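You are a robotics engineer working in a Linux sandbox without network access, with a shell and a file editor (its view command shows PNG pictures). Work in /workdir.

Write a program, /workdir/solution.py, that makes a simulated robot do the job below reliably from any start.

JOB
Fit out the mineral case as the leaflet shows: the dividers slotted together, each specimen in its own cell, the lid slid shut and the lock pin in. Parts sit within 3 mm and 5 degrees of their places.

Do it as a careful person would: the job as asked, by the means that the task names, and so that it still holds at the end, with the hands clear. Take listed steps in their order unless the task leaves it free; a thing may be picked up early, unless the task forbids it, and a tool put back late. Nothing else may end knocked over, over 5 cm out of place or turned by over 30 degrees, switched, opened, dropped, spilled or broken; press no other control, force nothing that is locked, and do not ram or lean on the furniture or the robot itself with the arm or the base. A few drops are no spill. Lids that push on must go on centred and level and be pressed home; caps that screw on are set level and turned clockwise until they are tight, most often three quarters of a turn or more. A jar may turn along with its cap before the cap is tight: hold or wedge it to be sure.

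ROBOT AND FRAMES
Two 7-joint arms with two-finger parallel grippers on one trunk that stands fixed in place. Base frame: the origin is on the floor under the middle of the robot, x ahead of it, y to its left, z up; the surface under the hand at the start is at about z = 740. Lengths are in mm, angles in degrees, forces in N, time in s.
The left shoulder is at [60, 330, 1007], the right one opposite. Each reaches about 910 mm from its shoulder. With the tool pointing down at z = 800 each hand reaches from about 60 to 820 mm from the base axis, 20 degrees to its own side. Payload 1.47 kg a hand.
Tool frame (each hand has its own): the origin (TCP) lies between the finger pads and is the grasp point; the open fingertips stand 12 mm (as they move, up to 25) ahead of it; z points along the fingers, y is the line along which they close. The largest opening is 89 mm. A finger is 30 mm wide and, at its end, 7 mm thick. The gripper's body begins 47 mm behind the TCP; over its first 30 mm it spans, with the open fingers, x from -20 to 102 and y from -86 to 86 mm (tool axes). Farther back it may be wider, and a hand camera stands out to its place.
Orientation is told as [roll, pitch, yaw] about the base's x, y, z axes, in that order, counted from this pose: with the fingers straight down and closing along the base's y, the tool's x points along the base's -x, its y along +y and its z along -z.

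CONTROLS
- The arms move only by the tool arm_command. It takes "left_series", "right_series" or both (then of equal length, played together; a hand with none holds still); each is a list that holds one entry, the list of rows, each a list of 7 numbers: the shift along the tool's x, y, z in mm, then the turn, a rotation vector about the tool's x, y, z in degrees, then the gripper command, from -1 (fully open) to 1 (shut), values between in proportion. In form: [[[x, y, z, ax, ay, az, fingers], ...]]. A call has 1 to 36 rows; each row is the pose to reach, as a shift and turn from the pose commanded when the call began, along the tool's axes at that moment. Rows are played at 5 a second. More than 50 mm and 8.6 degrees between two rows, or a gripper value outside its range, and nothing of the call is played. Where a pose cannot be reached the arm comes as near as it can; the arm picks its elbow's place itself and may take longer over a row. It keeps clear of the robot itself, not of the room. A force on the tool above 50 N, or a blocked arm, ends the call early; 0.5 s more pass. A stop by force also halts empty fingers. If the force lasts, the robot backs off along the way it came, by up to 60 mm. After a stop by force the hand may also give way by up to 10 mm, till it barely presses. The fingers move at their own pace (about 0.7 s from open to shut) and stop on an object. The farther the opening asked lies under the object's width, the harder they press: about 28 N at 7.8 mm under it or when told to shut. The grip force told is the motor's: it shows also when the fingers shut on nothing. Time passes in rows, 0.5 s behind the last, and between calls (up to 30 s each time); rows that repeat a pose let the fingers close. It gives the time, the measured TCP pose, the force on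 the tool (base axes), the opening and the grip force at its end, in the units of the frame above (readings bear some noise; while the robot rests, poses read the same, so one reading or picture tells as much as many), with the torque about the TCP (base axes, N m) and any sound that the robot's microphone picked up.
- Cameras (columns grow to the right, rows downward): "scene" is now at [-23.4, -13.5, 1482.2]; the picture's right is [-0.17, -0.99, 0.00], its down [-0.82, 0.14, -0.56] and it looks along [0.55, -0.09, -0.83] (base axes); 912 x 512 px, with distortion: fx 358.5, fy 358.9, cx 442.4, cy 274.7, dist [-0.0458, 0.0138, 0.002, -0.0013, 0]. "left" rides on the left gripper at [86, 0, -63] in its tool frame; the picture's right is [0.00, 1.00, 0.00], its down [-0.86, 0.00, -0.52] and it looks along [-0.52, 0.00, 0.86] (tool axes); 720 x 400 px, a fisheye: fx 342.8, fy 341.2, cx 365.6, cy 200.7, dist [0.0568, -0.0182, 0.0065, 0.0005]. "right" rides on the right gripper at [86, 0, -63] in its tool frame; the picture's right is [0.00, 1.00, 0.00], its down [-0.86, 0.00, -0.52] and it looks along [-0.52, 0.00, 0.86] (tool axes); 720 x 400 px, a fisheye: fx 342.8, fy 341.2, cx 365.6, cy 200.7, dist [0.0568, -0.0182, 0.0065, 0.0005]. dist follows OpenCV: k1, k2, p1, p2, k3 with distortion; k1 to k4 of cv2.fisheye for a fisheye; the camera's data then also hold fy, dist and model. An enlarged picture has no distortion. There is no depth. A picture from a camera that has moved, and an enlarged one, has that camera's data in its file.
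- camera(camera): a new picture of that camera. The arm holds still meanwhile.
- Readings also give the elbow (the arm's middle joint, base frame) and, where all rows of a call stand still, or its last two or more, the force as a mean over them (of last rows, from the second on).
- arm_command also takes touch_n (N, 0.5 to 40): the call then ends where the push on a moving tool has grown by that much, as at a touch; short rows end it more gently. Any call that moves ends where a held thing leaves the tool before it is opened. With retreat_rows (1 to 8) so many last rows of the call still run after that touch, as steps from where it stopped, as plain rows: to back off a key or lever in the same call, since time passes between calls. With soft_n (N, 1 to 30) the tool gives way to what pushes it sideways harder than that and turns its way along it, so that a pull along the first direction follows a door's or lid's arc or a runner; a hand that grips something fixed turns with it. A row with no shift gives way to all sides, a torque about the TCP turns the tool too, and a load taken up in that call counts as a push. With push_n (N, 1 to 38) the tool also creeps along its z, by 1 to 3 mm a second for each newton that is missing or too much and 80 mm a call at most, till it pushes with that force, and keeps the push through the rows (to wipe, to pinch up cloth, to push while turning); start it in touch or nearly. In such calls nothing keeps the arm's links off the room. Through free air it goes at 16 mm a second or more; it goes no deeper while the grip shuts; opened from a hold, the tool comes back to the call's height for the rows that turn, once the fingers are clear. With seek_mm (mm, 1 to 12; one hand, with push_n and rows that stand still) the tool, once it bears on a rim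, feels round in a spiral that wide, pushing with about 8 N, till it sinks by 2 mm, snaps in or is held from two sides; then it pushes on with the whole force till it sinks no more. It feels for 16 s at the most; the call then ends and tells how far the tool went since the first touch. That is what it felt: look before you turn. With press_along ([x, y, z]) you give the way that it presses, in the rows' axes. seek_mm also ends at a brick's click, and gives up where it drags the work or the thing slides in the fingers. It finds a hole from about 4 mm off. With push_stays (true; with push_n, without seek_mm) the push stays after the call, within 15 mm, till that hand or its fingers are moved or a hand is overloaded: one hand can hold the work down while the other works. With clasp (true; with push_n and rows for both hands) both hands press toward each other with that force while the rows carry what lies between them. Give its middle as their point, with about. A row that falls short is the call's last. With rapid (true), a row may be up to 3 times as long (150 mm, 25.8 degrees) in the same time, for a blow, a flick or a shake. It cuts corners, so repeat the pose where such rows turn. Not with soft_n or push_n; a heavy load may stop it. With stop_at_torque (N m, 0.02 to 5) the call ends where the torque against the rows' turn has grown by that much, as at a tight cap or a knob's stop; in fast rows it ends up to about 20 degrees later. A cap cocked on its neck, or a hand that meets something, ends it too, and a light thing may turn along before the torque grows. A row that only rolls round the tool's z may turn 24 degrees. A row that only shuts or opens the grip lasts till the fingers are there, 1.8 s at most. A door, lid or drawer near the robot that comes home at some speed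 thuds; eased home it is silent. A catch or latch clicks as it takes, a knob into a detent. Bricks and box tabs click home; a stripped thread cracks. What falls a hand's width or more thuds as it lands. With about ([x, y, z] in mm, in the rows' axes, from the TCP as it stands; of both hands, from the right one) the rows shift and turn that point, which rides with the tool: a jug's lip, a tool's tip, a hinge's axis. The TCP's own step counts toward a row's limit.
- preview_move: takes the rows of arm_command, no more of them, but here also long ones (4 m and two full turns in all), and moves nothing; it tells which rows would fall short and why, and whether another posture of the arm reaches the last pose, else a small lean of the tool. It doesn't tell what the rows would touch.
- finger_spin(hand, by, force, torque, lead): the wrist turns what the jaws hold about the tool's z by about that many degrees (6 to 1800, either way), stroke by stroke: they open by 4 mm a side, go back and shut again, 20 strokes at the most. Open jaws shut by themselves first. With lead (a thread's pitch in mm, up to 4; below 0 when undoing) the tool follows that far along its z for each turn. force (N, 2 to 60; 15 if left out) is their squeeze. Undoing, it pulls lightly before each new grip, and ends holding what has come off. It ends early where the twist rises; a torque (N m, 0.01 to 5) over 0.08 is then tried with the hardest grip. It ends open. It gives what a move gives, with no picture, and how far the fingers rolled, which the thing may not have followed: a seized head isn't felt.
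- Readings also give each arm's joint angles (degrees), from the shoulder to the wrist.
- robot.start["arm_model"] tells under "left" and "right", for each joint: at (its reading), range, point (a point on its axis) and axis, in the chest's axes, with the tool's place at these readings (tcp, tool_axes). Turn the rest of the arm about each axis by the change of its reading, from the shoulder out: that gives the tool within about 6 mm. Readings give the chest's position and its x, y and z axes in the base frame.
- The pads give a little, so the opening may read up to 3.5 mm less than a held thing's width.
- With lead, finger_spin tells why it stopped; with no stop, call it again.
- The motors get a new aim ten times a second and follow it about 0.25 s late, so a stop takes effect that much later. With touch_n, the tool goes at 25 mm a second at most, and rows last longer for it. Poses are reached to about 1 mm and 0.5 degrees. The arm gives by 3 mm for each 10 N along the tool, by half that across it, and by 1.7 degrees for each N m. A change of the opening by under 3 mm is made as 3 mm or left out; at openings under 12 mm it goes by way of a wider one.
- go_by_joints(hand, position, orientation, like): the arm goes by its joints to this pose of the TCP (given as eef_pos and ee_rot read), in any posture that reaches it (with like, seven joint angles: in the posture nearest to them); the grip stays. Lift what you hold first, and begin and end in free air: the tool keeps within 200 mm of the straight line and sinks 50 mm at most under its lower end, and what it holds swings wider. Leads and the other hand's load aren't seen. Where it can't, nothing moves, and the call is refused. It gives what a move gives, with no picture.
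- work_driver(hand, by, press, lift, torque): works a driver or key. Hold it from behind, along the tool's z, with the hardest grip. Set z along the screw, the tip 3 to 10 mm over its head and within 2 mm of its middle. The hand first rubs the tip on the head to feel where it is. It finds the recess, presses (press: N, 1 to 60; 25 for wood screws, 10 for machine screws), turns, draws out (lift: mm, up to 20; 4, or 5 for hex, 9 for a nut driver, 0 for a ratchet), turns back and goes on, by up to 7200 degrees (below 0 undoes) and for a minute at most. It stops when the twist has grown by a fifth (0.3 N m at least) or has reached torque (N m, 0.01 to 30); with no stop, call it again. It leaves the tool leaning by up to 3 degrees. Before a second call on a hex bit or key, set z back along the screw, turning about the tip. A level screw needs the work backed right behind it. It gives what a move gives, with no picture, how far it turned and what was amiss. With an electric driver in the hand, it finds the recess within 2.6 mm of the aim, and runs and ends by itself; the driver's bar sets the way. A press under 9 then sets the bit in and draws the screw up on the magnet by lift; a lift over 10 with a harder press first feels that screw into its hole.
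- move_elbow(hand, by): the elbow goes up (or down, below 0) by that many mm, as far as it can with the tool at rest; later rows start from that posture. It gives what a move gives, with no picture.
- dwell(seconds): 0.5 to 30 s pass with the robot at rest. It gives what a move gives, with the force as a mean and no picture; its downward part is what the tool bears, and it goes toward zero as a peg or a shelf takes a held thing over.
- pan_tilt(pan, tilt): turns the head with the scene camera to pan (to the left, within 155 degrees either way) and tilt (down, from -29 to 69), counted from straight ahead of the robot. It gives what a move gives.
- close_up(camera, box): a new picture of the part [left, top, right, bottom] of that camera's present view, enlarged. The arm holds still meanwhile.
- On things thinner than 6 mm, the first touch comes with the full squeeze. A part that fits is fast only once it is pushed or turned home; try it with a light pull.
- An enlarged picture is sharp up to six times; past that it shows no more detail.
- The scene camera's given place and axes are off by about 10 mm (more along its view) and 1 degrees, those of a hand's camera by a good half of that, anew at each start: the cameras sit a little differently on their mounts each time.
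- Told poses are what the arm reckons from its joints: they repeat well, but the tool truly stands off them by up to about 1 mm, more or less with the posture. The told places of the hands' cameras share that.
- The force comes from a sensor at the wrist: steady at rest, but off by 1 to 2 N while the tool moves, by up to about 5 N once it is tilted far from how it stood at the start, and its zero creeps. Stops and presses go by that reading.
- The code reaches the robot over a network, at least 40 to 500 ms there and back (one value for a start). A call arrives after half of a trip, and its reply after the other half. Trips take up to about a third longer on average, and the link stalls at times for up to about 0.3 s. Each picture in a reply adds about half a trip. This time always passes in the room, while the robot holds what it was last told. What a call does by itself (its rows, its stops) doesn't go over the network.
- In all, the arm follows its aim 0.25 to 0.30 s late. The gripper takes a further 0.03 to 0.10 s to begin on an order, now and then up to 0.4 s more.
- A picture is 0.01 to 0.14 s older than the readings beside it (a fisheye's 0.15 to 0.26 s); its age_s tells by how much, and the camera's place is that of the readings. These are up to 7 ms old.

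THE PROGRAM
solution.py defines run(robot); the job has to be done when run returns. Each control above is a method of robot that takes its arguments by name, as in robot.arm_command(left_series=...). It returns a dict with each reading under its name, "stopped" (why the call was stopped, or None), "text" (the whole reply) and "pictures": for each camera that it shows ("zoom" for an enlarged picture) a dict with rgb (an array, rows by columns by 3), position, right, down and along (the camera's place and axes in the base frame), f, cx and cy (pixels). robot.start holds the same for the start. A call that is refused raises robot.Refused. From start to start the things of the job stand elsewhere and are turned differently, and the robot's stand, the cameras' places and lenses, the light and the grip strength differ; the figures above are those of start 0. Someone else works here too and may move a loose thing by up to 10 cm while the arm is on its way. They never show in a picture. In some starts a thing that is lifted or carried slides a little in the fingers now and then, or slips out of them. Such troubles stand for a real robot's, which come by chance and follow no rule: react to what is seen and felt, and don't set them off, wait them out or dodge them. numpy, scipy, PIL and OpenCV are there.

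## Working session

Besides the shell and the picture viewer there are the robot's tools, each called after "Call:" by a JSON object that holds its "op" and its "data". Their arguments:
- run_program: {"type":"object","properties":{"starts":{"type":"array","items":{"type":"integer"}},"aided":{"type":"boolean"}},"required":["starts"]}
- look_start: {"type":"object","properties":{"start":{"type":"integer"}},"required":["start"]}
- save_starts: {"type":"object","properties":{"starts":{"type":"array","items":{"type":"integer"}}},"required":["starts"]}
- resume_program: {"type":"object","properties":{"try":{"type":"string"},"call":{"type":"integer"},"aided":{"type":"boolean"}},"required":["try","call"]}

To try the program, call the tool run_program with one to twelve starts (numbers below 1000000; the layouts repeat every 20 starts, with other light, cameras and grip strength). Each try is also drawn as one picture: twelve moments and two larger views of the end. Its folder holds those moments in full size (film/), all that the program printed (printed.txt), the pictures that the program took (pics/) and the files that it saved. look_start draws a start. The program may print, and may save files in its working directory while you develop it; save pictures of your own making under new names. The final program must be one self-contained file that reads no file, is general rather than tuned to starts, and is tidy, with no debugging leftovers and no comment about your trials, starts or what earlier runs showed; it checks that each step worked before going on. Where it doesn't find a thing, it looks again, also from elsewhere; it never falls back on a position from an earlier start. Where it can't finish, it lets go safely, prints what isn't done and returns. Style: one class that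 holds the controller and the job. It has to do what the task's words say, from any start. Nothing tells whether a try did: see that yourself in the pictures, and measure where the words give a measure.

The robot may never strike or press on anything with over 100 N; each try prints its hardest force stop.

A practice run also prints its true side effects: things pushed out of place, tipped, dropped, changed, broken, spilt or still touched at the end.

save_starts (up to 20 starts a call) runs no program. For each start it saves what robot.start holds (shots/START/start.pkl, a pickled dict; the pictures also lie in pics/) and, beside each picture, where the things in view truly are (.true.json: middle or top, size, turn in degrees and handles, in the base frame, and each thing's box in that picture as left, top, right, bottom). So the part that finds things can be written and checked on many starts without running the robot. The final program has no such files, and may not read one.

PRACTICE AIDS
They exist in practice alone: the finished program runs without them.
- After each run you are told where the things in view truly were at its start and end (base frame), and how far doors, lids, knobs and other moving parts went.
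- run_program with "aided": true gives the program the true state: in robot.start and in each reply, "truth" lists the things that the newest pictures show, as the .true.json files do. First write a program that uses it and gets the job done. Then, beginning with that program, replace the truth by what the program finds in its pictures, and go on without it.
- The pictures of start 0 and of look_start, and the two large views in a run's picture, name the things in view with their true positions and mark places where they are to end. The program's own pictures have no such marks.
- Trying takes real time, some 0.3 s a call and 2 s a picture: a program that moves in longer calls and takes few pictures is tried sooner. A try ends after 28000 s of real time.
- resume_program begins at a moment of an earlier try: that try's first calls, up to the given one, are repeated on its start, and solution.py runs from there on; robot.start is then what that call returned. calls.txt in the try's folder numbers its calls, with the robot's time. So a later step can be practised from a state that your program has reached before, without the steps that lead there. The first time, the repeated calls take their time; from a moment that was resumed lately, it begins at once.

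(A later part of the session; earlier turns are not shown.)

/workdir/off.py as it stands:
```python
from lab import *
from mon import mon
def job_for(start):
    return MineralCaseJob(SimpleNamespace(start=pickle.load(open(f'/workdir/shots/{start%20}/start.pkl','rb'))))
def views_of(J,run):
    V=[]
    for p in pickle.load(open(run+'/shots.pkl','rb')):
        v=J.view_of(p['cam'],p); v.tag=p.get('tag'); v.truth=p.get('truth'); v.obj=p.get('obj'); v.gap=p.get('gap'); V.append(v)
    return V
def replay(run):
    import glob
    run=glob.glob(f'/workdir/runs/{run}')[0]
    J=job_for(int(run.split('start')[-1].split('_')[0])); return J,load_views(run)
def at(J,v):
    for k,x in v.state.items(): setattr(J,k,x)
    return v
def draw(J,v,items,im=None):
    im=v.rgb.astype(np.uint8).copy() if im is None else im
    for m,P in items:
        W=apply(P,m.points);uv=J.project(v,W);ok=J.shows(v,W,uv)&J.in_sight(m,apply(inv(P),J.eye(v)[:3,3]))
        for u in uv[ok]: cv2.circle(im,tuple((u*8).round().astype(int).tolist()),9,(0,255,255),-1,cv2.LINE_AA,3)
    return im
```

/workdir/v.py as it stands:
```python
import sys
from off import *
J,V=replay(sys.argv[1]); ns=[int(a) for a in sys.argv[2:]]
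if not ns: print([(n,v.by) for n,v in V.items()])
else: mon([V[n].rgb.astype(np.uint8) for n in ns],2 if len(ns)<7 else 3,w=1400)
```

Call:
{"op": "run_program", "data": {"starts": [67,70,71,72,73,74,75,76,77,78,79]}}

```text
start 67: the program ran to its end; ended at 977 s after 531 calls; force stops 0; side effects: none; picture: runs/042_start67/film.png
truly, at the start (base frame, mm): mineral case middle [545.0, -262.0, 765.0], turned -27.0 degrees; short divider middle [395.0, -527.0, 757.0], turned -94.0 degrees; short divider middle [425.0, -529.0, 757.0], turned -94.0 degrees; short divider middle [455.0, -531.0, 757.0], turned -94.0 degrees; long divider middle [484.0, -533.0, 757.0], turned -94.0 degrees; long divider middle [514.0, -536.0, 757.0], turned -94.0 degrees; pyrite specimen middle [616.0, 162.0, 755.0], turned -6.0 degrees; malachite specimen middle [436.0, 286.0, 755.0], turned 89.0 degrees; quartz specimen middle [601.0, 86.0, 755.0], turned 129.0 degrees; garnet specimen middle [520.0, 278.0, 753.0], turned 59.0 degrees; lapis specimen middle [493.0, 22.0, 754.0], turned -28.0 degrees; calcite specimen middle [638.0, 3.0, 753.0], turned -68.0 degrees; obsidian specimen middle [375.0, 187.0, 755.0], turned 24.0 degrees; sulphur specimen middle [332.0, -205.0, 755.0], turned -8.0 degrees; amethyst specimen middle [469.0, 137.0, 755.0], turned 83.0 degrees; galena specimen middle [424.0, -56.0, 754.0], turned -103.0 degrees
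truly, at the end (base frame, mm): mineral case middle [491.0, -208.0, 765.0], turned -62.0 degrees; short divider middle [516.0, -252.0, 757.0], turned 28.0 degrees; short divider middle [464.0, -157.0, 757.0], turned 28.0 degrees; short divider middle [490.0, -205.0, 757.0], turned 28.0 degrees; long divider middle [467.0, -217.0, 757.0], turned -62.0 degrees; long divider middle [514.0, -192.0, 757.0], turned -62.0 degrees; pyrite specimen middle [499.0, -108.0, 762.0], turned -61.0 degrees; malachite specimen middle [525.0, -156.0, 762.0], turned -61.0 degrees; quartz specimen middle [552.0, -203.0, 762.0], turned -61.0 degrees; garnet specimen middle [577.0, -250.0, 760.0], turned -62.0 degrees; lapis specimen middle [452.0, -133.0, 761.0], turned -61.0 degrees; calcite specimen middle [478.0, -181.0, 760.0], turned -62.0 degrees; obsidian specimen middle [504.0, -229.0, 762.0], turned -61.0 degrees; sulphur specimen middle [531.0, -276.0, 762.0], turned -62.0 degrees; amethyst specimen middle [405.0, -159.0, 762.0], turned -61.0 degrees; galena specimen middle [431.0, -206.0, 761.0], turned -62.0 degrees
The case is fitted out and locked.

start 70: the program ran to its end; ended at 1436 s after 664 calls; force stops 0; side effects: none; picture: runs/042_start70/film.png
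truly, at the start (base frame, mm): mineral case middle [697.0, -207.0, 765.0], turned 112.0 degrees; short divider middle [448.0, -505.0, 757.0], turned -104.0 degrees; short divider middle [477.0, -512.0, 757.0], turned -104.0 degrees; short divider middle [506.0, -519.0, 757.0], turned -104.0 degrees; long divider middle [535.0, -526.0, 757.0], turned -104.0 degrees; long divider middle [564.0, -534.0, 757.0], turned -104.0 degrees; pyrite specimen middle [509.0, 291.0, 755.0], turned -67.0 degrees; malachite specimen middle [741.0, 134.0, 755.0], turned 60.0 degrees; quartz specimen middle [412.0, 208.0, 755.0], turned 59.0 degrees; garnet specimen middle [426.0, -224.0, 753.0], turned -74.0 degrees; lapis specimen middle [499.0, 17.0, 754.0], turned -40.0 degrees; calcite specimen middle [727.0, 33.0, 753.0], turned -101.0 degrees; obsidian specimen middle [540.0, 124.0, 755.0], turned -93.0 degrees; sulphur specimen middle [702.0, 252.0, 755.0], turned -23.0 degrees; amethyst specimen middle [669.0, 159.0, 755.0], turned 87.0 degrees; galena specimen middle [518.0, -169.0, 754.0], turned 91.0 degrees
truly, at the end (base frame, mm): mineral case middle [606.0, -169.0, 765.0], turned 110.0 degrees; short divider middle [589.0, -122.0, 757.0], turned 20.0 degrees; short divider middle [607.0, -173.0, 757.0], turned 20.0 degrees; short divider middle [625.0, -223.0, 757.0], turned 20.0 degrees; long divider middle [581.0, -182.0, 757.0], turned 110.0 degrees; long divider middle [633.0, -163.0, 757.0], turned 110.0 degrees; pyrite specimen middle [584.0, -267.0, 762.0], turned 109.0 degrees; malachite specimen middle [565.0, -216.0, 762.0], turned 110.0 degrees; quartz specimen middle [548.0, -166.0, 762.0], turned 111.0 degrees; garnet specimen middle [529.0, -115.0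, 760.0], turned 110.0 degrees; lapis specimen middle [635.0, -248.0, 761.0], turned 109.0 degrees; calcite specimen middle [616.0, -198.0, 760.0], turned 109.0 degrees; obsidian specimen middle [598.0, -147.0, 762.0], turned 110.0 degrees; sulphur specimen middle [579.0, -96.0, 762.0], turned 109.0 degrees; amethyst specimen middle [686.0, -229.0, 762.0], turned 112.0 degrees; galena specimen middle [667.0, -178.0, 761.0], turned 109.0 degrees
seat_divider(0,): the fingers missed it.
place_specimen('obsidian',): it was lost on the way.
The case is fitted out and locked.

start 71: the program ran to its end; ended at 1097 s after 587 calls; force stops 0; side effects: none; picture: runs/042_start71/film.png
truly, at the start (base frame, mm): mineral case middle [449.0, -150.0, 765.0], turned -87.0 degrees; short divider middle [290.0, -445.0, 757.0], turned -90.0 degrees; short divider middle [320.0, -445.0, 757.0], turned -90.0 degrees; short divider middle [350.0, -445.0, 757.0], turned -90.0 degrees; long divider middle [380.0, -445.0, 757.0], turned -90.0 degrees; long divider middle [410.0, -445.0, 757.0], turned -90.0 degrees; pyrite specimen middle [300.0, 372.0, 755.0], turned -5.0 degrees; malachite specimen middle [359.0, 191.0, 755.0], turned 64.0 degrees; quartz specimen middle [538.0, 179.0, 755.0], turned -62.0 degrees; garnet specimen middle [332.0, 75.0, 753.0], turned 101.0 degrees; lapis specimen middle [287.0, -50.0, 754.0], turned 15.0 degrees; calcite specimen middle [524.0, 88.0, 753.0], turned -101.0 degrees; obsidian specimen middle [443.0, 162.0, 755.0], turned -84.0 degrees; sulphur specimen middle [595.0, 257.0, 755.0], turned 169.0 degrees; amethyst specimen middle [513.0, 318.0, 755.0], turned -15.0 degrees; galena specimen middle [594.0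, -14.0, 754.0], turned 5.0 degrees
truly, at the end (base frame, mm): mineral case middle [454.0, 32.0, 765.0], turned -110.0 degrees; short divider middle [437.0, -16.0, 757.0], turned -20.0 degrees; short divider middle [474.0, 86.0, 757.0], turned -20.0 degrees; short divider middle [456.0, 35.0, 757.0], turned -19.0 degrees; long divider middle [430.0, 44.0, 757.0], turned 70.0 degrees; long divider middle [481.0, 26.0, 757.0], turned 70.0 degrees; pyrite specimen middle [534.0, 94.0, 762.0], turned -110.0 degrees; malachite specimen middle [516.0, 43.0, 762.0], turned -110.0 degrees; quartz specimen middle [497.0, -9.0, 762.0], turned -109.0 degrees; garnet specimen middle [479.0, -60.0, 760.0], turned -109.0 degrees; lapis specimen middle [483.0, 111.0, 761.0], turned -110.0 degrees; calcite specimen middle [466.0, 61.0, 760.0], turned -110.0 degrees; obsidian specimen middle [447.0, 9.0, 762.0], turned -109.0 degrees; sulphur specimen middle [428.0, -42.0, 762.0], turned -110.0 degrees; amethyst specimen middle [432.0, 130.0, 762.0], turned -109.0 degrees; galena specimen middle [414.0, 78.0, 761.0], turned -111.0 degrees
seat_divider(4,): it was lost as it was lifted.
place_specimen('sulphur',): it was lost on the way.
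The case is fitted out and locked.

start 72: the program ran to its end; ended at 1287 s after 691 calls; force stops 0; side effects: none; picture: runs/042_start72/film.png
truly, at the start (base frame, mm): mineral case middle [542.0, -240.0, 765.0], turned -178.0 degrees; short divider middle [321.0, -477.0, 757.0], turned -88.0 degrees; short divider middle [351.0, -476.0, 757.0], turned -88.0 degrees; short divider middle [381.0, -475.0, 757.0], turned -88.0 degrees; long divider middle [411.0, -474.0, 757.0], turned -88.0 degrees; long divider middle [441.0, -473.0, 757.0], turned -88.0 degrees; pyrite specimen middle [498.0, 58.0, 755.0], turned -71.0 degrees; malachite specimen middle [324.0, 130.0, 755.0], turned 50.0 degrees; quartz specimen middle [423.0, 37.0, 755.0], turned -101.0 degrees; garnet specimen middle [528.0, -100.0, 753.0], turned -8.0 degrees; lapis specimen middle [443.0, 235.0, 754.0], turned -60.0 degrees; calcite specimen middle [604.0, 24.0, 753.0], turned -109.0 degrees; obsidian specimen middle [321.0, 49.0, 755.0], turned 162.0 degrees; sulphur specimen middle [365.0, -119.0, 755.0], turned 178.0 degrees; amethyst specimen middle [457.0, 152.0, 755.0], turned -46.0 degrees; galena specimen middle [581.0, 166.0, 754.0], turned 161.0 degrees
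truly, at the end (base frame, mm): mineral case middle [543.0, -242.0, 765.0], turned -178.0 degrees; short divider middle [493.0, -244.0, 757.0], turned 92.0 degrees; short divider middle [601.0, -240.0, 757.0], turned 92.0 degrees; short divider middle [547.0, -242.0, 757.0], turned 92.0 degrees; long divider middle [546.0, -215.0, 757.0], turned 2.0 degrees; long divider middle [547.0, -269.0, 757.0], turned 2.0 degrees; pyrite specimen middle [628.0, -293.0, 762.0], turned -179.0 degrees; malachite specimen middle [575.0, -295.0, 762.0], turned -178.0 degrees; quartz specimen middle [521.0, -297.0, 762.0], turned -177.0 degrees; garnet specimen middle [467.0, -299.0, 760.0], turned -178.0 degrees; lapis specimen middle [627.0, -239.0, 761.0], turned -179.0 degrees; calcite specimen middle [574.0, -241.0, 760.0], turned -179.0 degrees; obsidian specimen middle [520.0, -243.0, 762.0], turned -177.0 degrees; sulphur specimen middle [384.0, -166.0, 752.0], turned -2.0 degrees; amethyst specimen middle [457.0, 152.0, 755.0], turned -46.0 degrees; galena specimen middle [581.0, 166.0, 754.0], turned 161.0 degrees
place_specimen('obsidian',): it was lost on the way.
place_specimen('sulphur',): it was lost on the way.
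place_specimen('sulphur',): it was lost on the way.
place_specimen('sulphur',): the fingers met something on their way down.
place_specimen('sulphur',): it is nowhere to be seen within reach.
place_specimen('sulphur',): its place on the table is taken.
place_specimen('sulphur',): it is nowhere to be seen within reach.
place_specimen('sulphur',): its place on the table is taken.
place_specimen('sulphur',): it is nowhere to be seen within reach.
place_specimen('sulphur',): the fingers met something on their way down.
Not done: sulphur, amethyst, galena, rhodonite, amazonite, the lid, the pin

start 73: the program ran to its end; ended at 1292 s after 653 calls; force stops 0; side effects: none; picture: runs/042_start73/film.png
truly, at the start (base frame, mm): mineral case middle [599.0, -166.0, 765.0], turned 165.0 degrees; short divider middle [402.0, -444.0, 757.0], turned -89.0 degrees; short divider middle [432.0, -443.0, 757.0], turned -89.0 degrees; short divider middle [462.0, -442.0, 757.0], turned -89.0 degrees; long divider middle [492.0, -441.0, 757.0], turned -89.0 degrees; long divider middle [522.0, -441.0, 757.0], turned -89.0 degrees; pyrite specimen middle [712.0, 330.0, 755.0], turned 19.0 degrees; malachite specimen middle [415.0, 171.0, 755.0], turned 173.0 degrees; quartz specimen middle [532.0, 280.0, 755.0], turned -134.0 degrees; garnet specimen middle [818.0, -38.0, 753.0], turned -74.0 degrees; lapis specimen middle [434.0, 14.0, 754.0], turned -136.0 degrees; calcite specimen middle [571.0, 15.0, 753.0], turned -77.0 degrees; obsidian specimen middle [625.0, 364.0, 755.0], turned 99.0 degrees; sulphur specimen middle [481.0, 195.0, 755.0], turned -179.0 degrees; amethyst specimen middle [427.0, 351.0, 755.0], turned -80.0 degrees; galena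 specimen middle [528.0, 88.0, 754.0], turned 165.0 degrees
truly, at the end (base frame, mm): mineral case middle [578.0, -148.0, 765.0], turned 117.0 degrees; short divider middle [555.0, -103.0, 757.0], turned 27.0 degrees; short divider middle [604.0, -199.0, 757.0], turned 27.0 degrees; short divider middle [579.0, -151.0, 757.0], turned 27.0 degrees; long divider middle [603.0, -139.0, 757.0], turned -63.0 degrees; long divider middle [555.0, -164.0, 757.0], turned -63.0 degrees; pyrite specimen middle [569.0, -249.0, 762.0], turned 117.0 degrees; malachite specimen middle [544.0, -200.0, 762.0], turned 117.0 degrees; quartz specimen middle [520.0, -152.0, 762.0], turned 117.0 degrees; garnet specimen middle [493.0, -103.0, 760.0], turned 118.0 degrees; lapis specimen middle [617.0, -223.0, 761.0], turned 117.0 degrees; calcite specimen middle [592.0, -175.0, 760.0], turned 116.0 degrees; obsidian specimen middle [567.0, -126.0, 762.0], turned 117.0 degrees; sulphur specimen middle [542.0, -80.0, 762.0], turned 117.0 degrees; amethyst specimen middle [664.0, -199.0, 762.0], turned 117.0 degrees; galena specimen middle [640.0, -150.0, 761.0], turned 117.0 degrees
place_specimen('garnet',): the fingers met something on their way down.
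place_specimen('garnet',): the fingers met something on their way down.
slide_lid(): it was lost on the way.
The case is fitted out and locked.

start 74: the program ran to its end; ended at 1299 s after 641 calls; force stops 0; side effects: none; picture: runs/042_start74/film.png
truly, at the start (base frame, mm): mineral case middle [591.0, -205.0, 765.0], turned -91.0 degrees; short divider middle [440.0, -461.0, 757.0], turned -91.0 degrees; short divider middle [470.0, -462.0, 757.0], turned -91.0 degrees; short divider middle [500.0, -462.0, 757.0], turned -91.0 degrees; long divider middle [530.0, -463.0, 757.0], turned -91.0 degrees; long divider middle [560.0, -464.0, 757.0], turned -91.0 degrees; pyrite specimen middle [615.0, 326.0, 755.0], turned -53.0 degrees; malachite specimen middle [568.0, 102.0, 755.0], turned 94.0 degrees; quartz specimen middle [530.0, 278.0, 755.0], turned -147.0 degrees; garnet specimen middle [634.0, -11.0, 753.0], turned -92.0 degrees; lapis specimen middle [460.0, 19.0, 754.0], turned -44.0 degrees; calcite specimen middle [671.0, 81.0, 753.0], turned -58.0 degrees; obsidian specimen middle [523.0, 196.0, 755.0], turned -70.0 degrees; sulphur specimen middle [436.0, -92.0, 755.0], turned 83.0 degrees; amethyst specimen middle [743.0, -22.0, 755.0], turned -36.0 degrees; galena specimen middle [741.0, -245.0, 754.0], turned -43.0 degrees
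truly, at the end (base frame, mm): mineral case middle [592.0, -204.0, 765.0], turned -92.0 degrees; short divider middle [591.0, -254.0, 757.0], turned -2.0 degrees; short divider middle [594.0, -147.0, 757.0], turned -1.0 degrees; short divider middle [592.0, -200.0, 757.0], turned -1.0 degrees; long divider middle [566.0, -200.0, 757.0], turned 88.0 degrees; long divider middle [619.0, -201.0, 757.0], turned 88.0 degrees; pyrite specimen middle [648.0, -121.0, 762.0], turned -92.0 degrees; malachite specimen middle [647.0, -175.0, 762.0], turned -92.0 degrees; quartz specimen middle [645.0, -229.0, 762.0], turned -92.0 degrees; garnet specimen middle [645.0, -283.0, 760.0], turned -92.0 degrees; lapis specimen middle [595.0, -119.0, 761.0], turned -92.0 degrees; calcite specimen middle [593.0, -173.0, 760.0], turned -92.0 degrees; obsidian specimen middle [592.0, -228.0, 762.0], turned -92.0 degrees; sulphur specimen middle [591.0, -282.0, 762.0], turned -92.0 degrees; amethyst specimen middle [541.0, -118.0, 762.0], turned -92.0 degrees; galena specimen middle [539.0, -173.0, 761.0], turned -92.0 degrees
place_specimen('pyrite',): the fingers missed it.
place_specimen('rhodonite',): it was lost on the way.
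place_specimen('rhodonite',): it was lost on the way.
The case is fitted out and locked.

start 75: the program ran to its end; ended at 907 s after 465 calls; force stops 0; side effects: none; picture: runs/042_start75/film.png
truly, at the start (base frame, mm): mineral case middle [455.0, -66.0, 765.0], turned -88.0 degrees; short divider middle [272.0, -388.0, 757.0], turned -92.0 degrees; short divider middle [302.0, -390.0, 757.0], turned -92.0 degrees; short divider middle [332.0, -391.0, 757.0], turned -92.0 degrees; long divider middle [362.0, -392.0, 757.0], turned -92.0 degrees; long divider middle [392.0, -393.0, 757.0], turned -92.0 degrees; pyrite specimen middle [413.0, 415.0, 755.0], turned -106.0 degrees; malachite specimen middle [614.0, 368.0, 755.0], turned -28.0 degrees; quartz specimen middle [454.0, 129.0, 755.0], turned -50.0 degrees; garnet specimen middle [287.0, -165.0, 753.0], turned -168.0 degrees; lapis specimen middle [612.0, 14.0, 754.0], turned 5.0 degrees; calcite specimen middle [540.0, 138.0, 753.0], turned -127.0 degrees; obsidian specimen middle [351.0, 141.0, 755.0], turned 64.0 degrees; sulphur specimen middle [261.0, 137.0, 755.0], turned 117.0 degrees; amethyst specimen middle [498.0, 381.0, 755.0], turned -38.0 degrees; galena specimen middle [353.0, 251.0, 754.0], turned -153.0 degrees
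truly, at the end (base frame, mm): mineral case middle [455.0, -66.0, 765.0], turned -88.0 degrees; short divider middle [456.0, -116.0, 757.0], turned 2.0 degrees; short divider middle [453.0, -8.0, 757.0], turned 1.0 degrees; short divider middle [454.0, -62.0, 757.0], turned 2.0 degrees; long divider middle [427.0, -63.0, 757.0], turned 92.0 degrees; long divider middle [482.0, -61.0, 757.0], turned 92.0 degrees; pyrite specimen middle [506.0, 19.0, 762.0], turned -89.0 degrees; malachite specimen middle [508.0, -34.0, 762.0], turned -88.0 degrees; quartz specimen middle [509.0, -87.0, 762.0], turned -88.0 degrees; garnet specimen middle [511.0, -141.0, 760.0], turned -88.0 degrees; lapis specimen middle [452.0, 19.0, 761.0], turned -89.0 degrees; calcite specimen middle [454.0, -35.0, 760.0], turned -88.0 degrees; obsidian specimen middle [455.0, -89.0, 762.0], turned -88.0 degrees; sulphur specimen middle [457.0, -143.0, 762.0], turned -88.0 degrees; amethyst specimen middle [399.0, 16.0, 762.0], turned -89.0 degrees; galena specimen middle [399.0, -37.0, 761.0], turned -88.0 degrees
The case is fitted out and locked.

start 76: the program ran to its end; ended at 1016 s after 567 calls; force stops 0; side effects: none; picture: runs/042_start76/film.png
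truly, at the start (base frame, mm): mineral case middle [544.0, -114.0, 765.0], turned -179.0 degrees; short divider middle [429.0, -333.0, 757.0], turned -91.0 degrees; short divider middle [459.0, -334.0, 757.0], turned -91.0 degrees; short divider middle [489.0, -334.0, 757.0], turned -91.0 degrees; long divider middle [519.0, -335.0, 757.0], turned -91.0 degrees; long divider middle [549.0, -335.0, 757.0], turned -91.0 degrees; pyrite specimen middle [455.0, 482.0, 755.0], turned -43.0 degrees; malachite specimen middle [725.0, -35.0, 755.0], turned -27.0 degrees; quartz specimen middle [661.0, 374.0, 755.0], turned 156.0 degrees; garnet specimen middle [741.0, 375.0, 753.0], turned -128.0 degrees; lapis specimen middle [484.0, 392.0, 754.0], turned -37.0 degrees; calcite specimen middle [712.0, 197.0, 753.0], turned -62.0 degrees; obsidian specimen middle [636.0, 133.0, 755.0], turned -180.0 degrees; sulphur specimen middle [509.0, 164.0, 755.0], turned -46.0 degrees; amethyst specimen middle [746.0, 462.0, 755.0], turned -44.0 degrees; galena specimen middle [469.0, 292.0, 754.0], turned -140.0 degrees
truly, at the end (base frame, mm): mineral case middle [583.0, 82.0, 765.0], turned -110.0 degrees; short divider middle [566.0, 34.0, 757.0], turned 160.0 degrees; short divider middle [603.0, 135.0, 757.0], turned 160.0 degrees; short divider middle [584.0, 85.0, 757.0], turned 160.0 degrees; long divider middle [558.0, 94.0, 757.0], turned 70.0 degrees; long divider middle [609.0, 75.0, 757.0], turned 70.0 degrees; pyrite specimen middle [663.0, 142.0, 762.0], turned -112.0 degrees; malachite specimen middle [644.0, 91.0, 762.0], turned -109.0 degrees; quartz specimen middle [625.0, 40.0, 762.0], turned -110.0 degrees; garnet specimen middle [606.0, -10.0, 760.0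], turned -110.0 degrees; lapis specimen middle [612.0, 160.0, 761.0], turned -110.0 degrees; calcite specimen middle [595.0, 110.0, 760.0], turned -110.0 degrees; obsidian specimen middle [575.0, 60.0, 762.0], turned -110.0 degrees; sulphur specimen middle [556.0, 8.0, 762.0], turned -110.0 degrees; amethyst specimen middle [562.0, 179.0, 762.0], turned -110.0 degrees; galena specimen middle [544.0, 129.0, 761.0], turned -110.0 degrees
The case is fitted out and locked.

start 77: the program ran to its end; ended at 925 s after 507 calls; force stops 0; side effects: none; picture: runs/042_start77/film.png
truly, at the start (base frame, mm): mineral case middle [493.0, -201.0, 765.0], turned -95.0 degrees; short divider middle [326.0, -496.0, 757.0], turned -87.0 degrees; short divider middle [356.0, -494.0, 757.0], turned -87.0 degrees; short divider middle [386.0, -492.0, 757.0], turned -87.0 degrees; long divider middle [416.0, -491.0, 757.0], turned -87.0 degrees; long divider middle [446.0, -489.0, 757.0], turned -87.0 degrees; pyrite specimen middle [563.0, 322.0, 755.0], turned 120.0 degrees; malachite specimen middle [350.0, -18.0, 755.0], turned 135.0 degrees; quartz specimen middle [548.0, 127.0, 755.0], turned -64.0 degrees; garnet specimen middle [448.0, 6.0, 753.0], turned 157.0 degrees; lapis specimen middle [367.0, 216.0, 754.0], turned -133.0 degrees; calcite specimen middle [569.0, 48.0, 753.0], turned -86.0 degrees; obsidian specimen middle [472.0, 280.0, 755.0], turned -110.0 degrees; sulphur specimen middle [670.0, 118.0, 755.0], turned -155.0 degrees; amethyst specimen middle [647.0, -182.0, 755.0], turned 76.0 degrees; galena specimen middle [431.0, 90.0, 754.0], turned -145.0 degrees
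truly, at the end (base frame, mm): mineral case middle [493.0, -200.0, 765.0], turned -95.0 degrees; short divider middle [489.0, -251.0, 757.0], turned -6.0 degrees; short divider middle [499.0, -143.0, 757.0], turned -5.0 degrees; short divider middle [494.0, -197.0, 757.0], turned -6.0 degrees; long divider middle [521.0, -199.0, 757.0], turned 85.0 degrees; long divider middle [466.0, -194.0, 757.0], turned 85.0 degrees; pyrite specimen middle [555.0, -122.0, 762.0], turned -96.0 degrees; malachite specimen middle [549.0, -176.0, 762.0], turned -97.0 degrees; quartz specimen middle [545.0, -229.0, 762.0], turned -95.0 degrees; garnet specimen middle [539.0, -283.0, 760.0], turned -95.0 degrees; lapis specimen middle [502.0, -116.0, 761.0], turned -96.0 degrees; calcite specimen middle [497.0, -170.0, 760.0], turned -96.0 degrees; obsidian specimen middle [492.0, -223.0, 762.0], turned -96.0 degrees; sulphur specimen middle [486.0, -278.0, 762.0], turned -96.0 degrees; amethyst specimen middle [448.0, -111.0, 762.0], turned -95.0 degrees; galena specimen middle [443.0, -165.0, 761.0], turned -96.0 degrees
place_specimen('obsidian',): it was lost on the way.
The case is fitted out and locked.

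start 78: the program ran to its end; ended at 1156 s after 569 calls; force stops 0; side effects: none; picture: runs/042_start78/film.png
truly, at the start (base frame, mm): mineral case middle [529.0, -209.0, 765.0], turned -85.0 degrees; short divider middle [352.0, -523.0, 757.0], turned -88.0 degrees; short divider middle [382.0, -522.0, 757.0], turned -88.0 degrees; short divider middle [412.0, -521.0, 757.0], turned -88.0 degrees; long divider middle [442.0, -520.0, 757.0], turned -88.0 degrees; long divider middle [472.0, -519.0, 757.0], turned -88.0 degrees; pyrite specimen middle [625.0, 301.0, 755.0], turned -36.0 degrees; malachite specimen middle [322.0, 86.0, 755.0], turned 161.0 degrees; quartz specimen middle [404.0, 152.0, 755.0], turned 79.0 degrees; garnet specimen middle [334.0, -292.0, 753.0], turned 126.0 degrees; lapis specimen middle [374.0, -207.0, 754.0], turned -123.0 degrees; calcite specimen middle [474.0, 79.0, 753.0], turned -105.0 degrees; obsidian specimen middle [472.0, 301.0, 755.0], turned -13.0 degrees; sulphur specimen middle [587.0, -29.0, 755.0], turned 107.0 degrees; amethyst specimen middle [491.0, -8.0, 755.0], turned -111.0 degrees; galena specimen middle [479.0, 219.0, 754.0], turned 28.0 degrees
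truly, at the end (base frame, mm): mineral case middle [529.0, -209.0, 765.0], turned -85.0 degrees; short divider middle [534.0, -259.0, 757.0], turned 5.0 degrees; short divider middle [529.0, -205.0, 757.0], turned 5.0 degrees; short divider middle [525.0, -152.0, 757.0], turned 5.0 degrees; long divider middle [503.0, -208.0, 757.0], turned 95.0 degrees; long divider middle [556.0, -203.0, 757.0], turned 95.0 degrees; pyrite specimen middle [577.0, -121.0, 762.0], turned -86.0 degrees; malachite specimen middle [581.0, -175.0, 762.0], turned -85.0 degrees; quartz specimen middle [586.0, -229.0, 762.0], turned -85.0 degrees; garnet specimen middle [590.0, -283.0, 760.0], turned -85.0 degrees; lapis specimen middle [522.0, -125.0, 761.0], turned -85.0 degrees; calcite specimen middle [528.0, -180.0, 760.0], turned -85.0 degrees; obsidian specimen middle [532.0, -233.0, 762.0], turned -85.0 degrees; sulphur specimen middle [537.0, -287.0, 762.0], turned -86.0 degrees; amethyst specimen middle [469.0, -129.0, 762.0], turned -85.0 degrees; galena specimen middle [474.0, -184.0, 761.0], turned -86.0 degrees
place_specimen('quartz',): it was lost on the way.
place_specimen('quartz',): it was lost on the way.
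The case is fitted out and locked.

start 79: the program ran to its end; ended at 1488 s after 716 calls; force stops 0; side effects: none; picture: runs/042_start79/film.png
truly, at the start (base frame, mm): mineral case middle [364.0, -158.0, 765.0], turned -179.0 degrees; short divider middle [291.0, -377.0, 757.0], turned -92.0 degrees; short divider middle [321.0, -378.0, 757.0], turned -92.0 degrees; short divider middle [351.0, -379.0, 757.0], turned -92.0 degrees; long divider middle [381.0, -380.0, 757.0], turned -92.0 degrees; long divider middle [411.0, -381.0, 757.0], turned -92.0 degrees; pyrite specimen middle [465.0, 319.0, 755.0], turned -101.0 degrees; malachite specimen middle [442.0, 232.0, 755.0], turned 40.0 degrees; quartz specimen middle [320.0, 224.0, 755.0], turned -126.0 degrees; garnet specimen middle [518.0, -3.0, 753.0], turned -108.0 degrees; lapis specimen middle [615.0, -9.0, 754.0], turned 78.0 degrees; calcite specimen middle [420.0, 48.0, 753.0], turned -114.0 degrees; obsidian specimen middle [371.0, 415.0, 755.0], turned 64.0 degrees; sulphur specimen middle [345.0, 133.0, 755.0], turned 107.0 degrees; amethyst specimen middle [570.0, 341.0, 755.0], turned -147.0 degrees; galena specimen middle [336.0, 17.0, 754.0], turned 51.0 degrees
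truly, at the end (base frame, mm): mineral case middle [397.0, -140.0, 765.0], turned -99.0 degrees; short divider middle [397.0, -137.0, 757.0], turned 171.0 degrees; short divider middle [389.0, -190.0, 757.0], turned 171.0 degrees; short divider middle [405.0, -83.0, 757.0], turned 171.0 degrees; long divider middle [424.0, -141.0, 757.0], turned 81.0 degrees; long divider middle [370.0, -133.0, 757.0], turned 81.0 degrees; pyrite specimen middle [463.0, -66.0, 762.0], turned -100.0 degrees; malachite specimen middle [454.0, -119.0, 762.0], turned -102.0 degrees; quartz specimen middle [445.0, -173.0, 762.0], turned -99.0 degrees; garnet specimen middle [437.0, -226.0, 760.0], turned -100.0 degrees; lapis specimen middle [410.0, -56.0, 761.0], turned -99.0 degrees; calcite specimen middle [401.0, -110.0, 760.0], turned -99.0 degrees; obsidian specimen middle [392.0, -165.0, 762.0], turned -99.0 degrees; sulphur specimen middle [383.0, -217.0, 762.0], turned -99.0 degrees; amethyst specimen middle [356.0, -49.0, 762.0], turned -99.0 degrees; galena specimen middle [348.0, -102.0, 761.0], turned -99.0 degrees
seat_divider(2,): it was lost on the way.
seat_divider(4,): the fingers met something on their way down.
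seat_divider(4,): it is nowhere to be seen within reach.
place_specimen('galena',): it does not go into its cell.
place_specimen('galena',): the fingers missed it.
The case is fitted out and locked.
```

```bash
cd /workdir; W=175 ./lg 042_start72 "sulphur'," 400 | grep -v "close_up scene\|go_by_joints\|camera scene\|find survey\|SURVEY\|pick_specimen" | sed -E 's/ STOP (r[0-9]+) dF.*/ \1dF/; s/t[0-9]+\.[0-9]  //' | head -112
```

```text
   ===== place_specimen ('sulphur',) after call 317 real 759
#318 right=6 -> [366.8, -120.4, 842.7] [0.1, 0.0, 177.6] F[-0.5, 0.7, 0.3]  gap 46.4  
#320 close_up right
   find inspect (362.9 -118.8 740.5 | yaw 177.94 tilt 0.0) moved [4.7 0.9 0.5 0.  0.  0.2] score 0.88/130
#321 right=17 touch_n=5.0 -> [361.8, -121.7, 776.9] [0.1, -0.1, 178.1] F[-0.5, 0.4, 0.5]  gap 46.4  
   feel grasp left 0.0
#322 right=3 -> [361.9, -121.8, 777.0] [0.1, -0.1, 178.1] F[-0.6, 0.5, 0.6]  gap 24.4  
#323 right=3 -> [361.9, -122.2, 792.1] [0.1, -0.1, 178.1] F[-0.5, -0.3, 1.5]  gap 16.4  
#325 close_up right
#326 right=10 -> [362.7, -122.5, 827.5] [0.0, -0.1, 178.0] F[-0.3, 0.3, 0.2]  gap 0.0 STOP r3 the held thing left the tool; the commanded pose is now the measured one 
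   TROUBLE it was lost on the way
#327 right=3 -> [362.8, -122.2, 827.7] [0.0, -0.1, 178.1] F[-0.4, 0.4, 0.3]  gap 8.0  
#328 right=5 -> [362.4, -122.3, 887.2] [0.0, 0.0, 178.0] F[-0.3, 0.7, 0.1]  gap 8.0  
#329 right=6 -> [399.8, -329.1, 1000.0] [-0.1, 0.0, -179.8] F[-0.4, 0.5, 0.2]  gap 8.0  
#340 right=13 -> [352.2, -170.5, 930.8] [0.0, -0.4, 79.5] F[-0.4, 0.7, 0.3]  gap 88.4  
#342 close_up right
#343 right=12 -> [411.9, -129.8, 929.5] [0.4, -0.2, 169.6] F[-0.4, 0.5, 0.3]  gap 88.4  
#345 close_up right
#346 right=12 -> [370.3, -74.0, 930.1] [0.2, -0.1, -100.2] F[-0.3, 0.4, 0.4]  gap 88.4  
#348 close_up right
#349 right=12 -> [314.9, -111.8, 929.6] [0.1, 0.1, -10.6] F[-0.3, 0.3, 0.4]  gap 88.4  
#351 close_up right
   track sunk (465.3 -244.2 748.7 | yaw -178.81 tilt 3.6) moved [ 0.2  0.4  1.7 -3.6  0.7 -0.6] score 0.75/91
   track sunk (625.8 -184.8 747.0 | yaw -178.24 tilt 0.0) moved [-0.  0.  0.  0.  0.  0.] score 0.00/0
   track sunk (571.8 -186.5 747.0 | yaw -178.24 tilt 0.0) moved [-0.  0.  0.  0.  0.  0.] score 0.00/0
   track sunk (520.1 -188.9 745.5 | yaw -177.28 tilt 3.6) moved [-2.3  0.9 -1.5  0.  -3.6  1. ] score 0.62/40
   track sunk (462.7 -190.5 745.4 | yaw -177.57 tilt 3.7) moved [ 1.1  0.7 -1.6 -0.7 -3.7  0.7] score 0.90/67
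   ROAM [ 363. -122.  740.] 0.97/400 [ 364. -119.  744.] [180.  -0.  87.];
   SIDE (364.3 -118.6 740.3 | yaw -3.33 tilt 0.3) up
#352 right=23 -> [364.3, -120.6, 841.9] [0.2, -0.3, 176.7] F[-0.4, 0.5, 0.4]  gap 45.6  
#354 close_up right
   find inspect (362.5 -119.0 740.2 | yaw 176.68 tilt 0.0) moved [1.7 0.5 0.2 0.  0.  0. ] score 0.88/130
#355 right=17 touch_n=5.0 -> [362.1, -121.8, 778.2] [0.3, 0.1, 176.7] F[-0.1, 0.6, 0.5]  gap 45.6  
   feel grasp left 0.0
#356 right=3 -> [362.2, -121.9, 778.8] [0.4, 0.1, 176.7] F[-0.1, 0.8, 2.2] T[-0.1, -0.06, -0.01] gap 23.6  
#357 right=3 -> [361.5, -121.6, 793.2] [0.3, 0.1, 176.7] F[-0.4, 0.5, 0.0]  gap 23.6  
#359 close_up right
#360 right=10 -> [439.0, -216.0, 845.7] [-0.2, 0.2, -178.7] F[-0.3, 0.7, 0.6]  gap 0.0 STOP r8 the held thing left the tool; the commanded pose is now the measured one
   TROUBLE it was lost on the way
#361 right=3 -> [438.7, -215.9, 845.5] [-0.1, 0.2, -178.7] F[-0.2, 0.6, 0.5]  gap 8.0  
#362 right=5 -> [439.0, -216.6, 905.3] [-0.1, 0.3, -178.7] F[-0.1, 0.7, 0.3]  gap 8.0  
#363 right=4 -> [399.5, -330.1, 999.7] [0.0, -0.1, -180.0] F[-0.3, 0.4, 0.2]  gap 8.0  
#374 right=14 -> [384.0, -217.0, 930.7] [0.1, -0.5, 70.4] F[-0.2, 0.3, 0.4]  gap 88.8  
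#376 close_up right
#377 right=12 -> [448.4, -186.6, 929.8] [0.3, -0.1, 159.9] F[-0.2, 0.4, 0.3]  gap 88.8  
#379 close_up right
#380 right=12 -> [417.1, -123.5, 930.4] [0.1, 0.1, -109.9] F[-0.3, 0.2, 0.4]  gap 88.8  
#382 close_up right
#383 right=12 -> [355.6, -153.5, 930.7] [-0.1, -0.2, -20.0] F[-0.4, 0.8, 0.2]  gap 88.8  
#385 close_up right
   track sunk (465.0 -244.2 744.4 | yaw -177.90 tilt 3.6) moved [ 0.5  0.4 -2.6 -0.7 -3.6  0.3] score 0.69/171
   track sunk (625.8 -184.8 747.0 | yaw -178.24 tilt 0.0) moved [-0.  0.  0.  0.  0.  0.] score 0.00/0
   track sunk (571.8 -186.5 747.0 | yaw -178.24 tilt 0.0) moved [-0.  0.  0.  0.  0.  0.] score 0.00/0
   track sunk (516.6 -188.6 745.7 | yaw -177.37 tilt 4.9) moved [ 1.3  0.4 -1.3  1.6 -4.7  0.9] score 0.62/189
   track sunk (463.4 -190.2 744.1 | yaw -178.45 tilt 1.4) moved [ 0.5  0.4 -2.9 -0.2 -1.3 -0.2] score 0.80/171
   ROAM [ 402. -170.  740.] 0.91/359 [ 393. -166.  760.] [45.  2. 86.];
   SIDE (389.7 -166.2 756.8 | yaw 174.83 tilt 44.9) up
#386 right=25 -> [439.1, -166.6, 839.2] [2.6, -25.0, 174.9] F[-0.3, 0.5, 1.0]  gap 45.6  
   relay sulphur right (414.3 -167.1 785.1 | yaw 175.21 tilt 24.9) {'opening': 46.0}
#387 right=15 touch_n=5.0 -> [423.5, -167.1, 807.3] [2.7, -25.0, 174.8] F[-1.2, 0.3, 2.2] T[-0.08, -0.13, 0.0] gap 46.0 r11dF
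   feel grasp left 24.0
#388 right=3 -> [423.8, -167.1, 807.3] [2.7, -25.0, 174.8] F[-0.7, 0.3, 1.9] T[-0.05, -0.15, 0.01] gap 46.0  
#389 right=5 -> [449.3, -167.0, 861.9] [2.6, -24.9, 174.8] F[-0.4, 0.2, 0.9]  gap 46.0  
#390 right=5 -> [400.2, -330.8, 999.0] [-0.5, -0.1, -179.8] F[-0.1, 0.3, 0.5]  gap 45.6  
#408 right=4 -> [402.5, -171.1, 961.6] [-0.6, 0.3, -154.7] F[-0.3, 0.4, 0.3]  gap 88.8  
#410 camera right
#411 right=9 -> [387.1, -167.9, 842.7] [-0.2, -0.2, -95.9] F[-0.4, 0.4, 0.1]  gap 46.0  
#413 close_up right
   find inspect (394.2 -177.1 742.7 | yaw -94.33 tilt 0.0) moved [9.5 9.3 2.7 0.  0.  1.5] score 0.40/130
#414 right=11 -> [692.9, -242.8, 959.8] [0.1, 0.1, -172.4] F[-0.2, 0.3, -0.1]  gap 88.8  
#416 camera right
#417 right=10 -> [420.0, -550.3, 961.6] [0.2, -0.2, 148.7] F[0.3, 0.4, 0.6]  gap 88.8  
#419 camera right
#420 right=5 -> [638.6, -551.1, 961.2] [-0.1, 0.0, 159.0] F[0.1, 0.2, 0.0]  gap 88.8  
#422 camera right
#423 right=10 -> [419.1, -201.8, 958.5] [0.4, -0.2, -160.2] F[-0.3, 0.2, 0.2]  gap 88.8  
#425 camera right
#426 right=10 -> [384.1, -166.2, 842.0] [-0.2, -0.1, -95.5] F[-0.1, 0.4, 0.3]  gap 46.4  
#428 close_up right
   find inspect (394.6 -178.0 740.9 | yaw -94.27 tilt 0.0) moved [11.8 12.7  0.9  0.   0.   1.6] score 0.42/130
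#429 right=10 -> [640.7, -201.5, 960.4] [0.0, -0.2, -167.7] F[-0.1, 0.3, 0.1]  gap 88.8  
#431 camera right
#432 right=7 -> [399.1, -332.0, 999.8] [-0.2, 0.4, -179.7] F[-0.4, 0.6, -0.3]  gap 88.8  
#436 left=6 -> [420.1, 99.7, 960.9] [-0.3, 0.3, 147.5] F[-1.0, -0.3, 0.0]  gap 88.4  
#438 camera left
#439 left=6 -> [401.0, 328.6, 1000.4] [0.0, -0.3, 179.5] F[-0.9, -0.2, -0.3]  gap 88.4  
#443 right=12 -> [255.9, 98.3, 842.4] [-0.2, 0.1, -92.2] F[-0.3, 0.5, 0.1]  gap 46.0  
#445 close_up right
   find inspect (250.5 104.3 738.5 | yaw -89.96 tilt 0.0) moved [-5.1 -5.7 -1.5  0.   0.   2.4] score 0.48/130
#446 right=12 -> [401.5, -330.7, 1002.0] [0.2, 0.0, -179.8] F[-0.1, 0.5, 0.1]  gap 46.0  
#450 left=8 -> [640.4, 100.6, 959.3] [0.1, -0.3, 158.5] F[-0.9, -0.2, -0.5]  gap 88.4  
#452 camera left
#453 left=8 -> [421.3, 380.4, 960.5] [0.1, -0.1, -172.4] F[-1.1, -0.1, -0.1]  gap 88.4  
#455 camera left
#456 left=5 -> [640.3, 380.0, 959.3] [0.0, 0.1, -174.9] F[-0.8, -0.1, -0.3]  gap 88.4  
#458 camera left
#459 left=3 -> [639.3, 381.5, 959.4] [0.0, 0.0, -174.9] F[-1.0, -0.2, 0.1]  gap 88.4  
#460 left=5 -> [639.9, 381.0, 1019.1] [0.0, 0.0, -174.9] F[-1.0, -0.1, -0.2]  gap 88.4  
#461 left=6 -> [399.2, 329.8, 1000.2] [0.0, 0.1, -180.0] F[-0.9, -0.1, -0.4]  gap 88.4  
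#472 right=14 -> [385.4, -216.6, 930.0] [0.3, -0.2, 69.5] F[-0.2, 0.3, 0.3]  gap 88.8  
#474 close_up right
#475 right=12 -> [448.1, -186.2, 929.7] [0.0, -0.1, 160.4] F[-0.3, 0.2, 0.3]  gap 88.8  
#477 close_up right
#478 right=12 -> [416.5, -124.1, 930.2] [0.3, 0.0, -109.8] F[-0.2, 0.3, 0.1]  gap 88.8  
#480 close_up right
#481 right=12 -> [354.8, -153.4, 930.7] [0.1, 0.0, -20.0] F[-0.3, 0.3, 0.0]  gap 88.8  
#483 close_up right
   track sunk (464.6 -244.2 743.8 | yaw -179.19 tilt 4.3) moved [ 0.9  0.4 -3.2 -3.9  1.8 -1. ] score 0.94/109
   track sunk (625.7 -186.2 746.2 | yaw -178.29 tilt 2.6) moved [ 0.1  1.4 -0.8  2.6 -0.4 -0. ] score 1.00/4
   track sunk (568.4 -186.8 745.9 | yaw -177.78 tilt 2.8) moved [ 3.4  0.2 -1.1  2.6 -0.8  0.5] score 0.59/86
   track sunk (517.5 -188.4 745.5 | yaw -178.51 tilt 4.0) moved [ 0.4  0.2 -1.5 -4.   0.3 -0.3] score 0.51/82
   track sunk (463.7 -190.0 744.4 | yaw -178.45 tilt 4.0) moved [ 0.2  0.3 -2.6  3.6 -1.9 -0.2] score 0.84/183
```

```bash
cd /workdir && W=175 ./lg 042_start72 "#483 " 400 | grep -A13 "ROAM" | grep -v "close_up scene\|go_by_joints\|camera scene\|find survey\|SURVEY\|pick_specimen" | sed -E 's/ STOP (r[0-9]+) dF.*/ \1dF/; s/t[0-9]+\.[0-9]  //' | head -60; python3 v.py 042_start72 376 379 382 385 474 477 480 483
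```

```text
   ROAM [ 402. -170.  740.] 0.93/360 [ 393. -166.  760.] [45.  2. 86.];
   SIDE (389.8 -166.2 757.2 | yaw 174.95 tilt 44.8) up
#484 right=25 -> [361.6, -161.4, 840.1] [2.1, 24.7, 176.7] F[-0.4, 0.3, -0.7]  gap 58.0  
   relay sulphur right (387.0 -165.1 785.7 | yaw 176.08 tilt 25.3) {'opening': 58.0}
#485 right=16 touch_n=5.0 -> [387.0, -165.2, 785.6] [2.2, 24.7, 176.8] F[-0.7, 0.2, -0.6]  gap 58.0  
   feel grasp left 0.0
#486 right=3 -> [386.8, -165.2, 785.6] [2.2, 24.7, 176.8] F[-0.6, 0.2, -0.3]  gap 46.8  
#487 right=4 -> [387.1, -164.7, 810.7] [2.2, 24.7, 176.8] F[-0.6, 0.2, -1.0]  gap 46.8  
#488 right=8 -> [356.4, -71.3, 800.8] [0.5, 49.6, 175.8] F[-0.3, 0.3, -1.4]  gap 46.8  
#489 right=10 touch_n=4.0 -> [376.9, -72.6, 785.2] [0.5, 49.6, 175.8] F[-0.2, 0.3, -1.0]  gap 46.8 r9dF
   feel set_down left 10.9
#490 right=9 touch_n=3.0 -> [376.8, -72.7, 785.2] [0.5, 49.6, 175.8] F[-0.5, 0.1, -1.0]  gap 46.8 r2dF
   feel set_down left 20.3
   TROUBLE its place on the table is taken
--
   ROAM [ 402. -170.  740.] 0.93/359 [ 392. -167.  760.] [45. -2. 86.];
   SIDE (389.4 -166.8 757.1 | yaw 177.04 tilt 45.3) up
#590 right=25 -> [361.9, -168.5, 840.4] [-2.0, 24.6, 175.4] F[-0.5, 0.1, -0.4]  gap 58.4  
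   relay sulphur right (386.6 -167.7 785.7 | yaw 175.69 tilt 24.8) {'opening': 58.0}
#591 right=15 touch_n=5.0 -> [386.5, -167.8, 785.7] [-2.0, 24.6, 175.6] F[-0.3, 0.3, -0.5]  gap 58.4  
   feel grasp left 0.0
#592 right=3 -> [386.5, -167.9, 785.8] [-2.0, 24.6, 175.5] F[-0.3, 0.3, -0.4]  gap 47.2  
#593 right=4 -> [386.7, -168.7, 810.9] [-2.0, 24.6, 175.6] F[-0.3, 0.0, -0.9]  gap 47.2  
#594 right=8 -> [357.2, -72.1, 801.3] [0.0, 49.8, 176.6] F[-0.7, 0.3, -1.3]  gap 47.2  
#595 right=10 touch_n=4.0 -> [377.1, -73.9, 785.0] [0.0, 49.7, 176.6] F[-1.1, 0.1, 0.0]  gap 47.2 r9dF
   feel set_down left 10.6
#596 right=8 touch_n=3.0 -> [377.0, -74.0, 785.0] [0.0, 49.8, 176.6] F[-0.7, 0.4, -0.4]  gap 47.2 r2dF
   feel set_down left 20.0
   TROUBLE its place on the table is taken
--
   ROAM [ 402. -170.  740.] 0.97/359 [ 392. -166.  760.] [ 3. 46. -1.];
   SIDE (389.5 -166.0 757.1 | yaw 177.51 tilt 45.6) up
#685 right=25 -> [362.6, -166.3, 840.0] [-2.3, 24.2, 175.3] F[-0.5, 0.4, -0.4]  gap 58.0  
   relay sulphur right (386.9 -166.9 785.7 | yaw 176.11 tilt 24.5) {'opening': 58.0}
#686 right=15 touch_n=5.0 -> [381.4, -166.0, 799.2] [-2.7, 24.1, 175.3] F[-0.5, 0.2, -0.3]  gap 58.0 STOP r13 the arm was blocked (arm near the robot's body); the com
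   feel grasp left 14.6
#687 right=3 -> [381.4, -166.1, 799.1] [-2.7, 24.1, 175.2] F[-0.4, 0.2, -0.3]  gap 58.0  EX ['stops so far: 1']
#688 right=5 -> [357.2, -167.1, 853.8] [-2.8, 24.1, 175.2] F[-0.3, 0.1, -0.4]  gap 58.0  EX ['stops so far: 1']
   ===== park () after call 688 real 1490
#689 right=5 -> [399.3, -330.3, 999.7] [0.1, 0.1, 179.9] F[-0.3, 0.2, -0.1]  gap 58.0  EX ['stops so far: 1']
```

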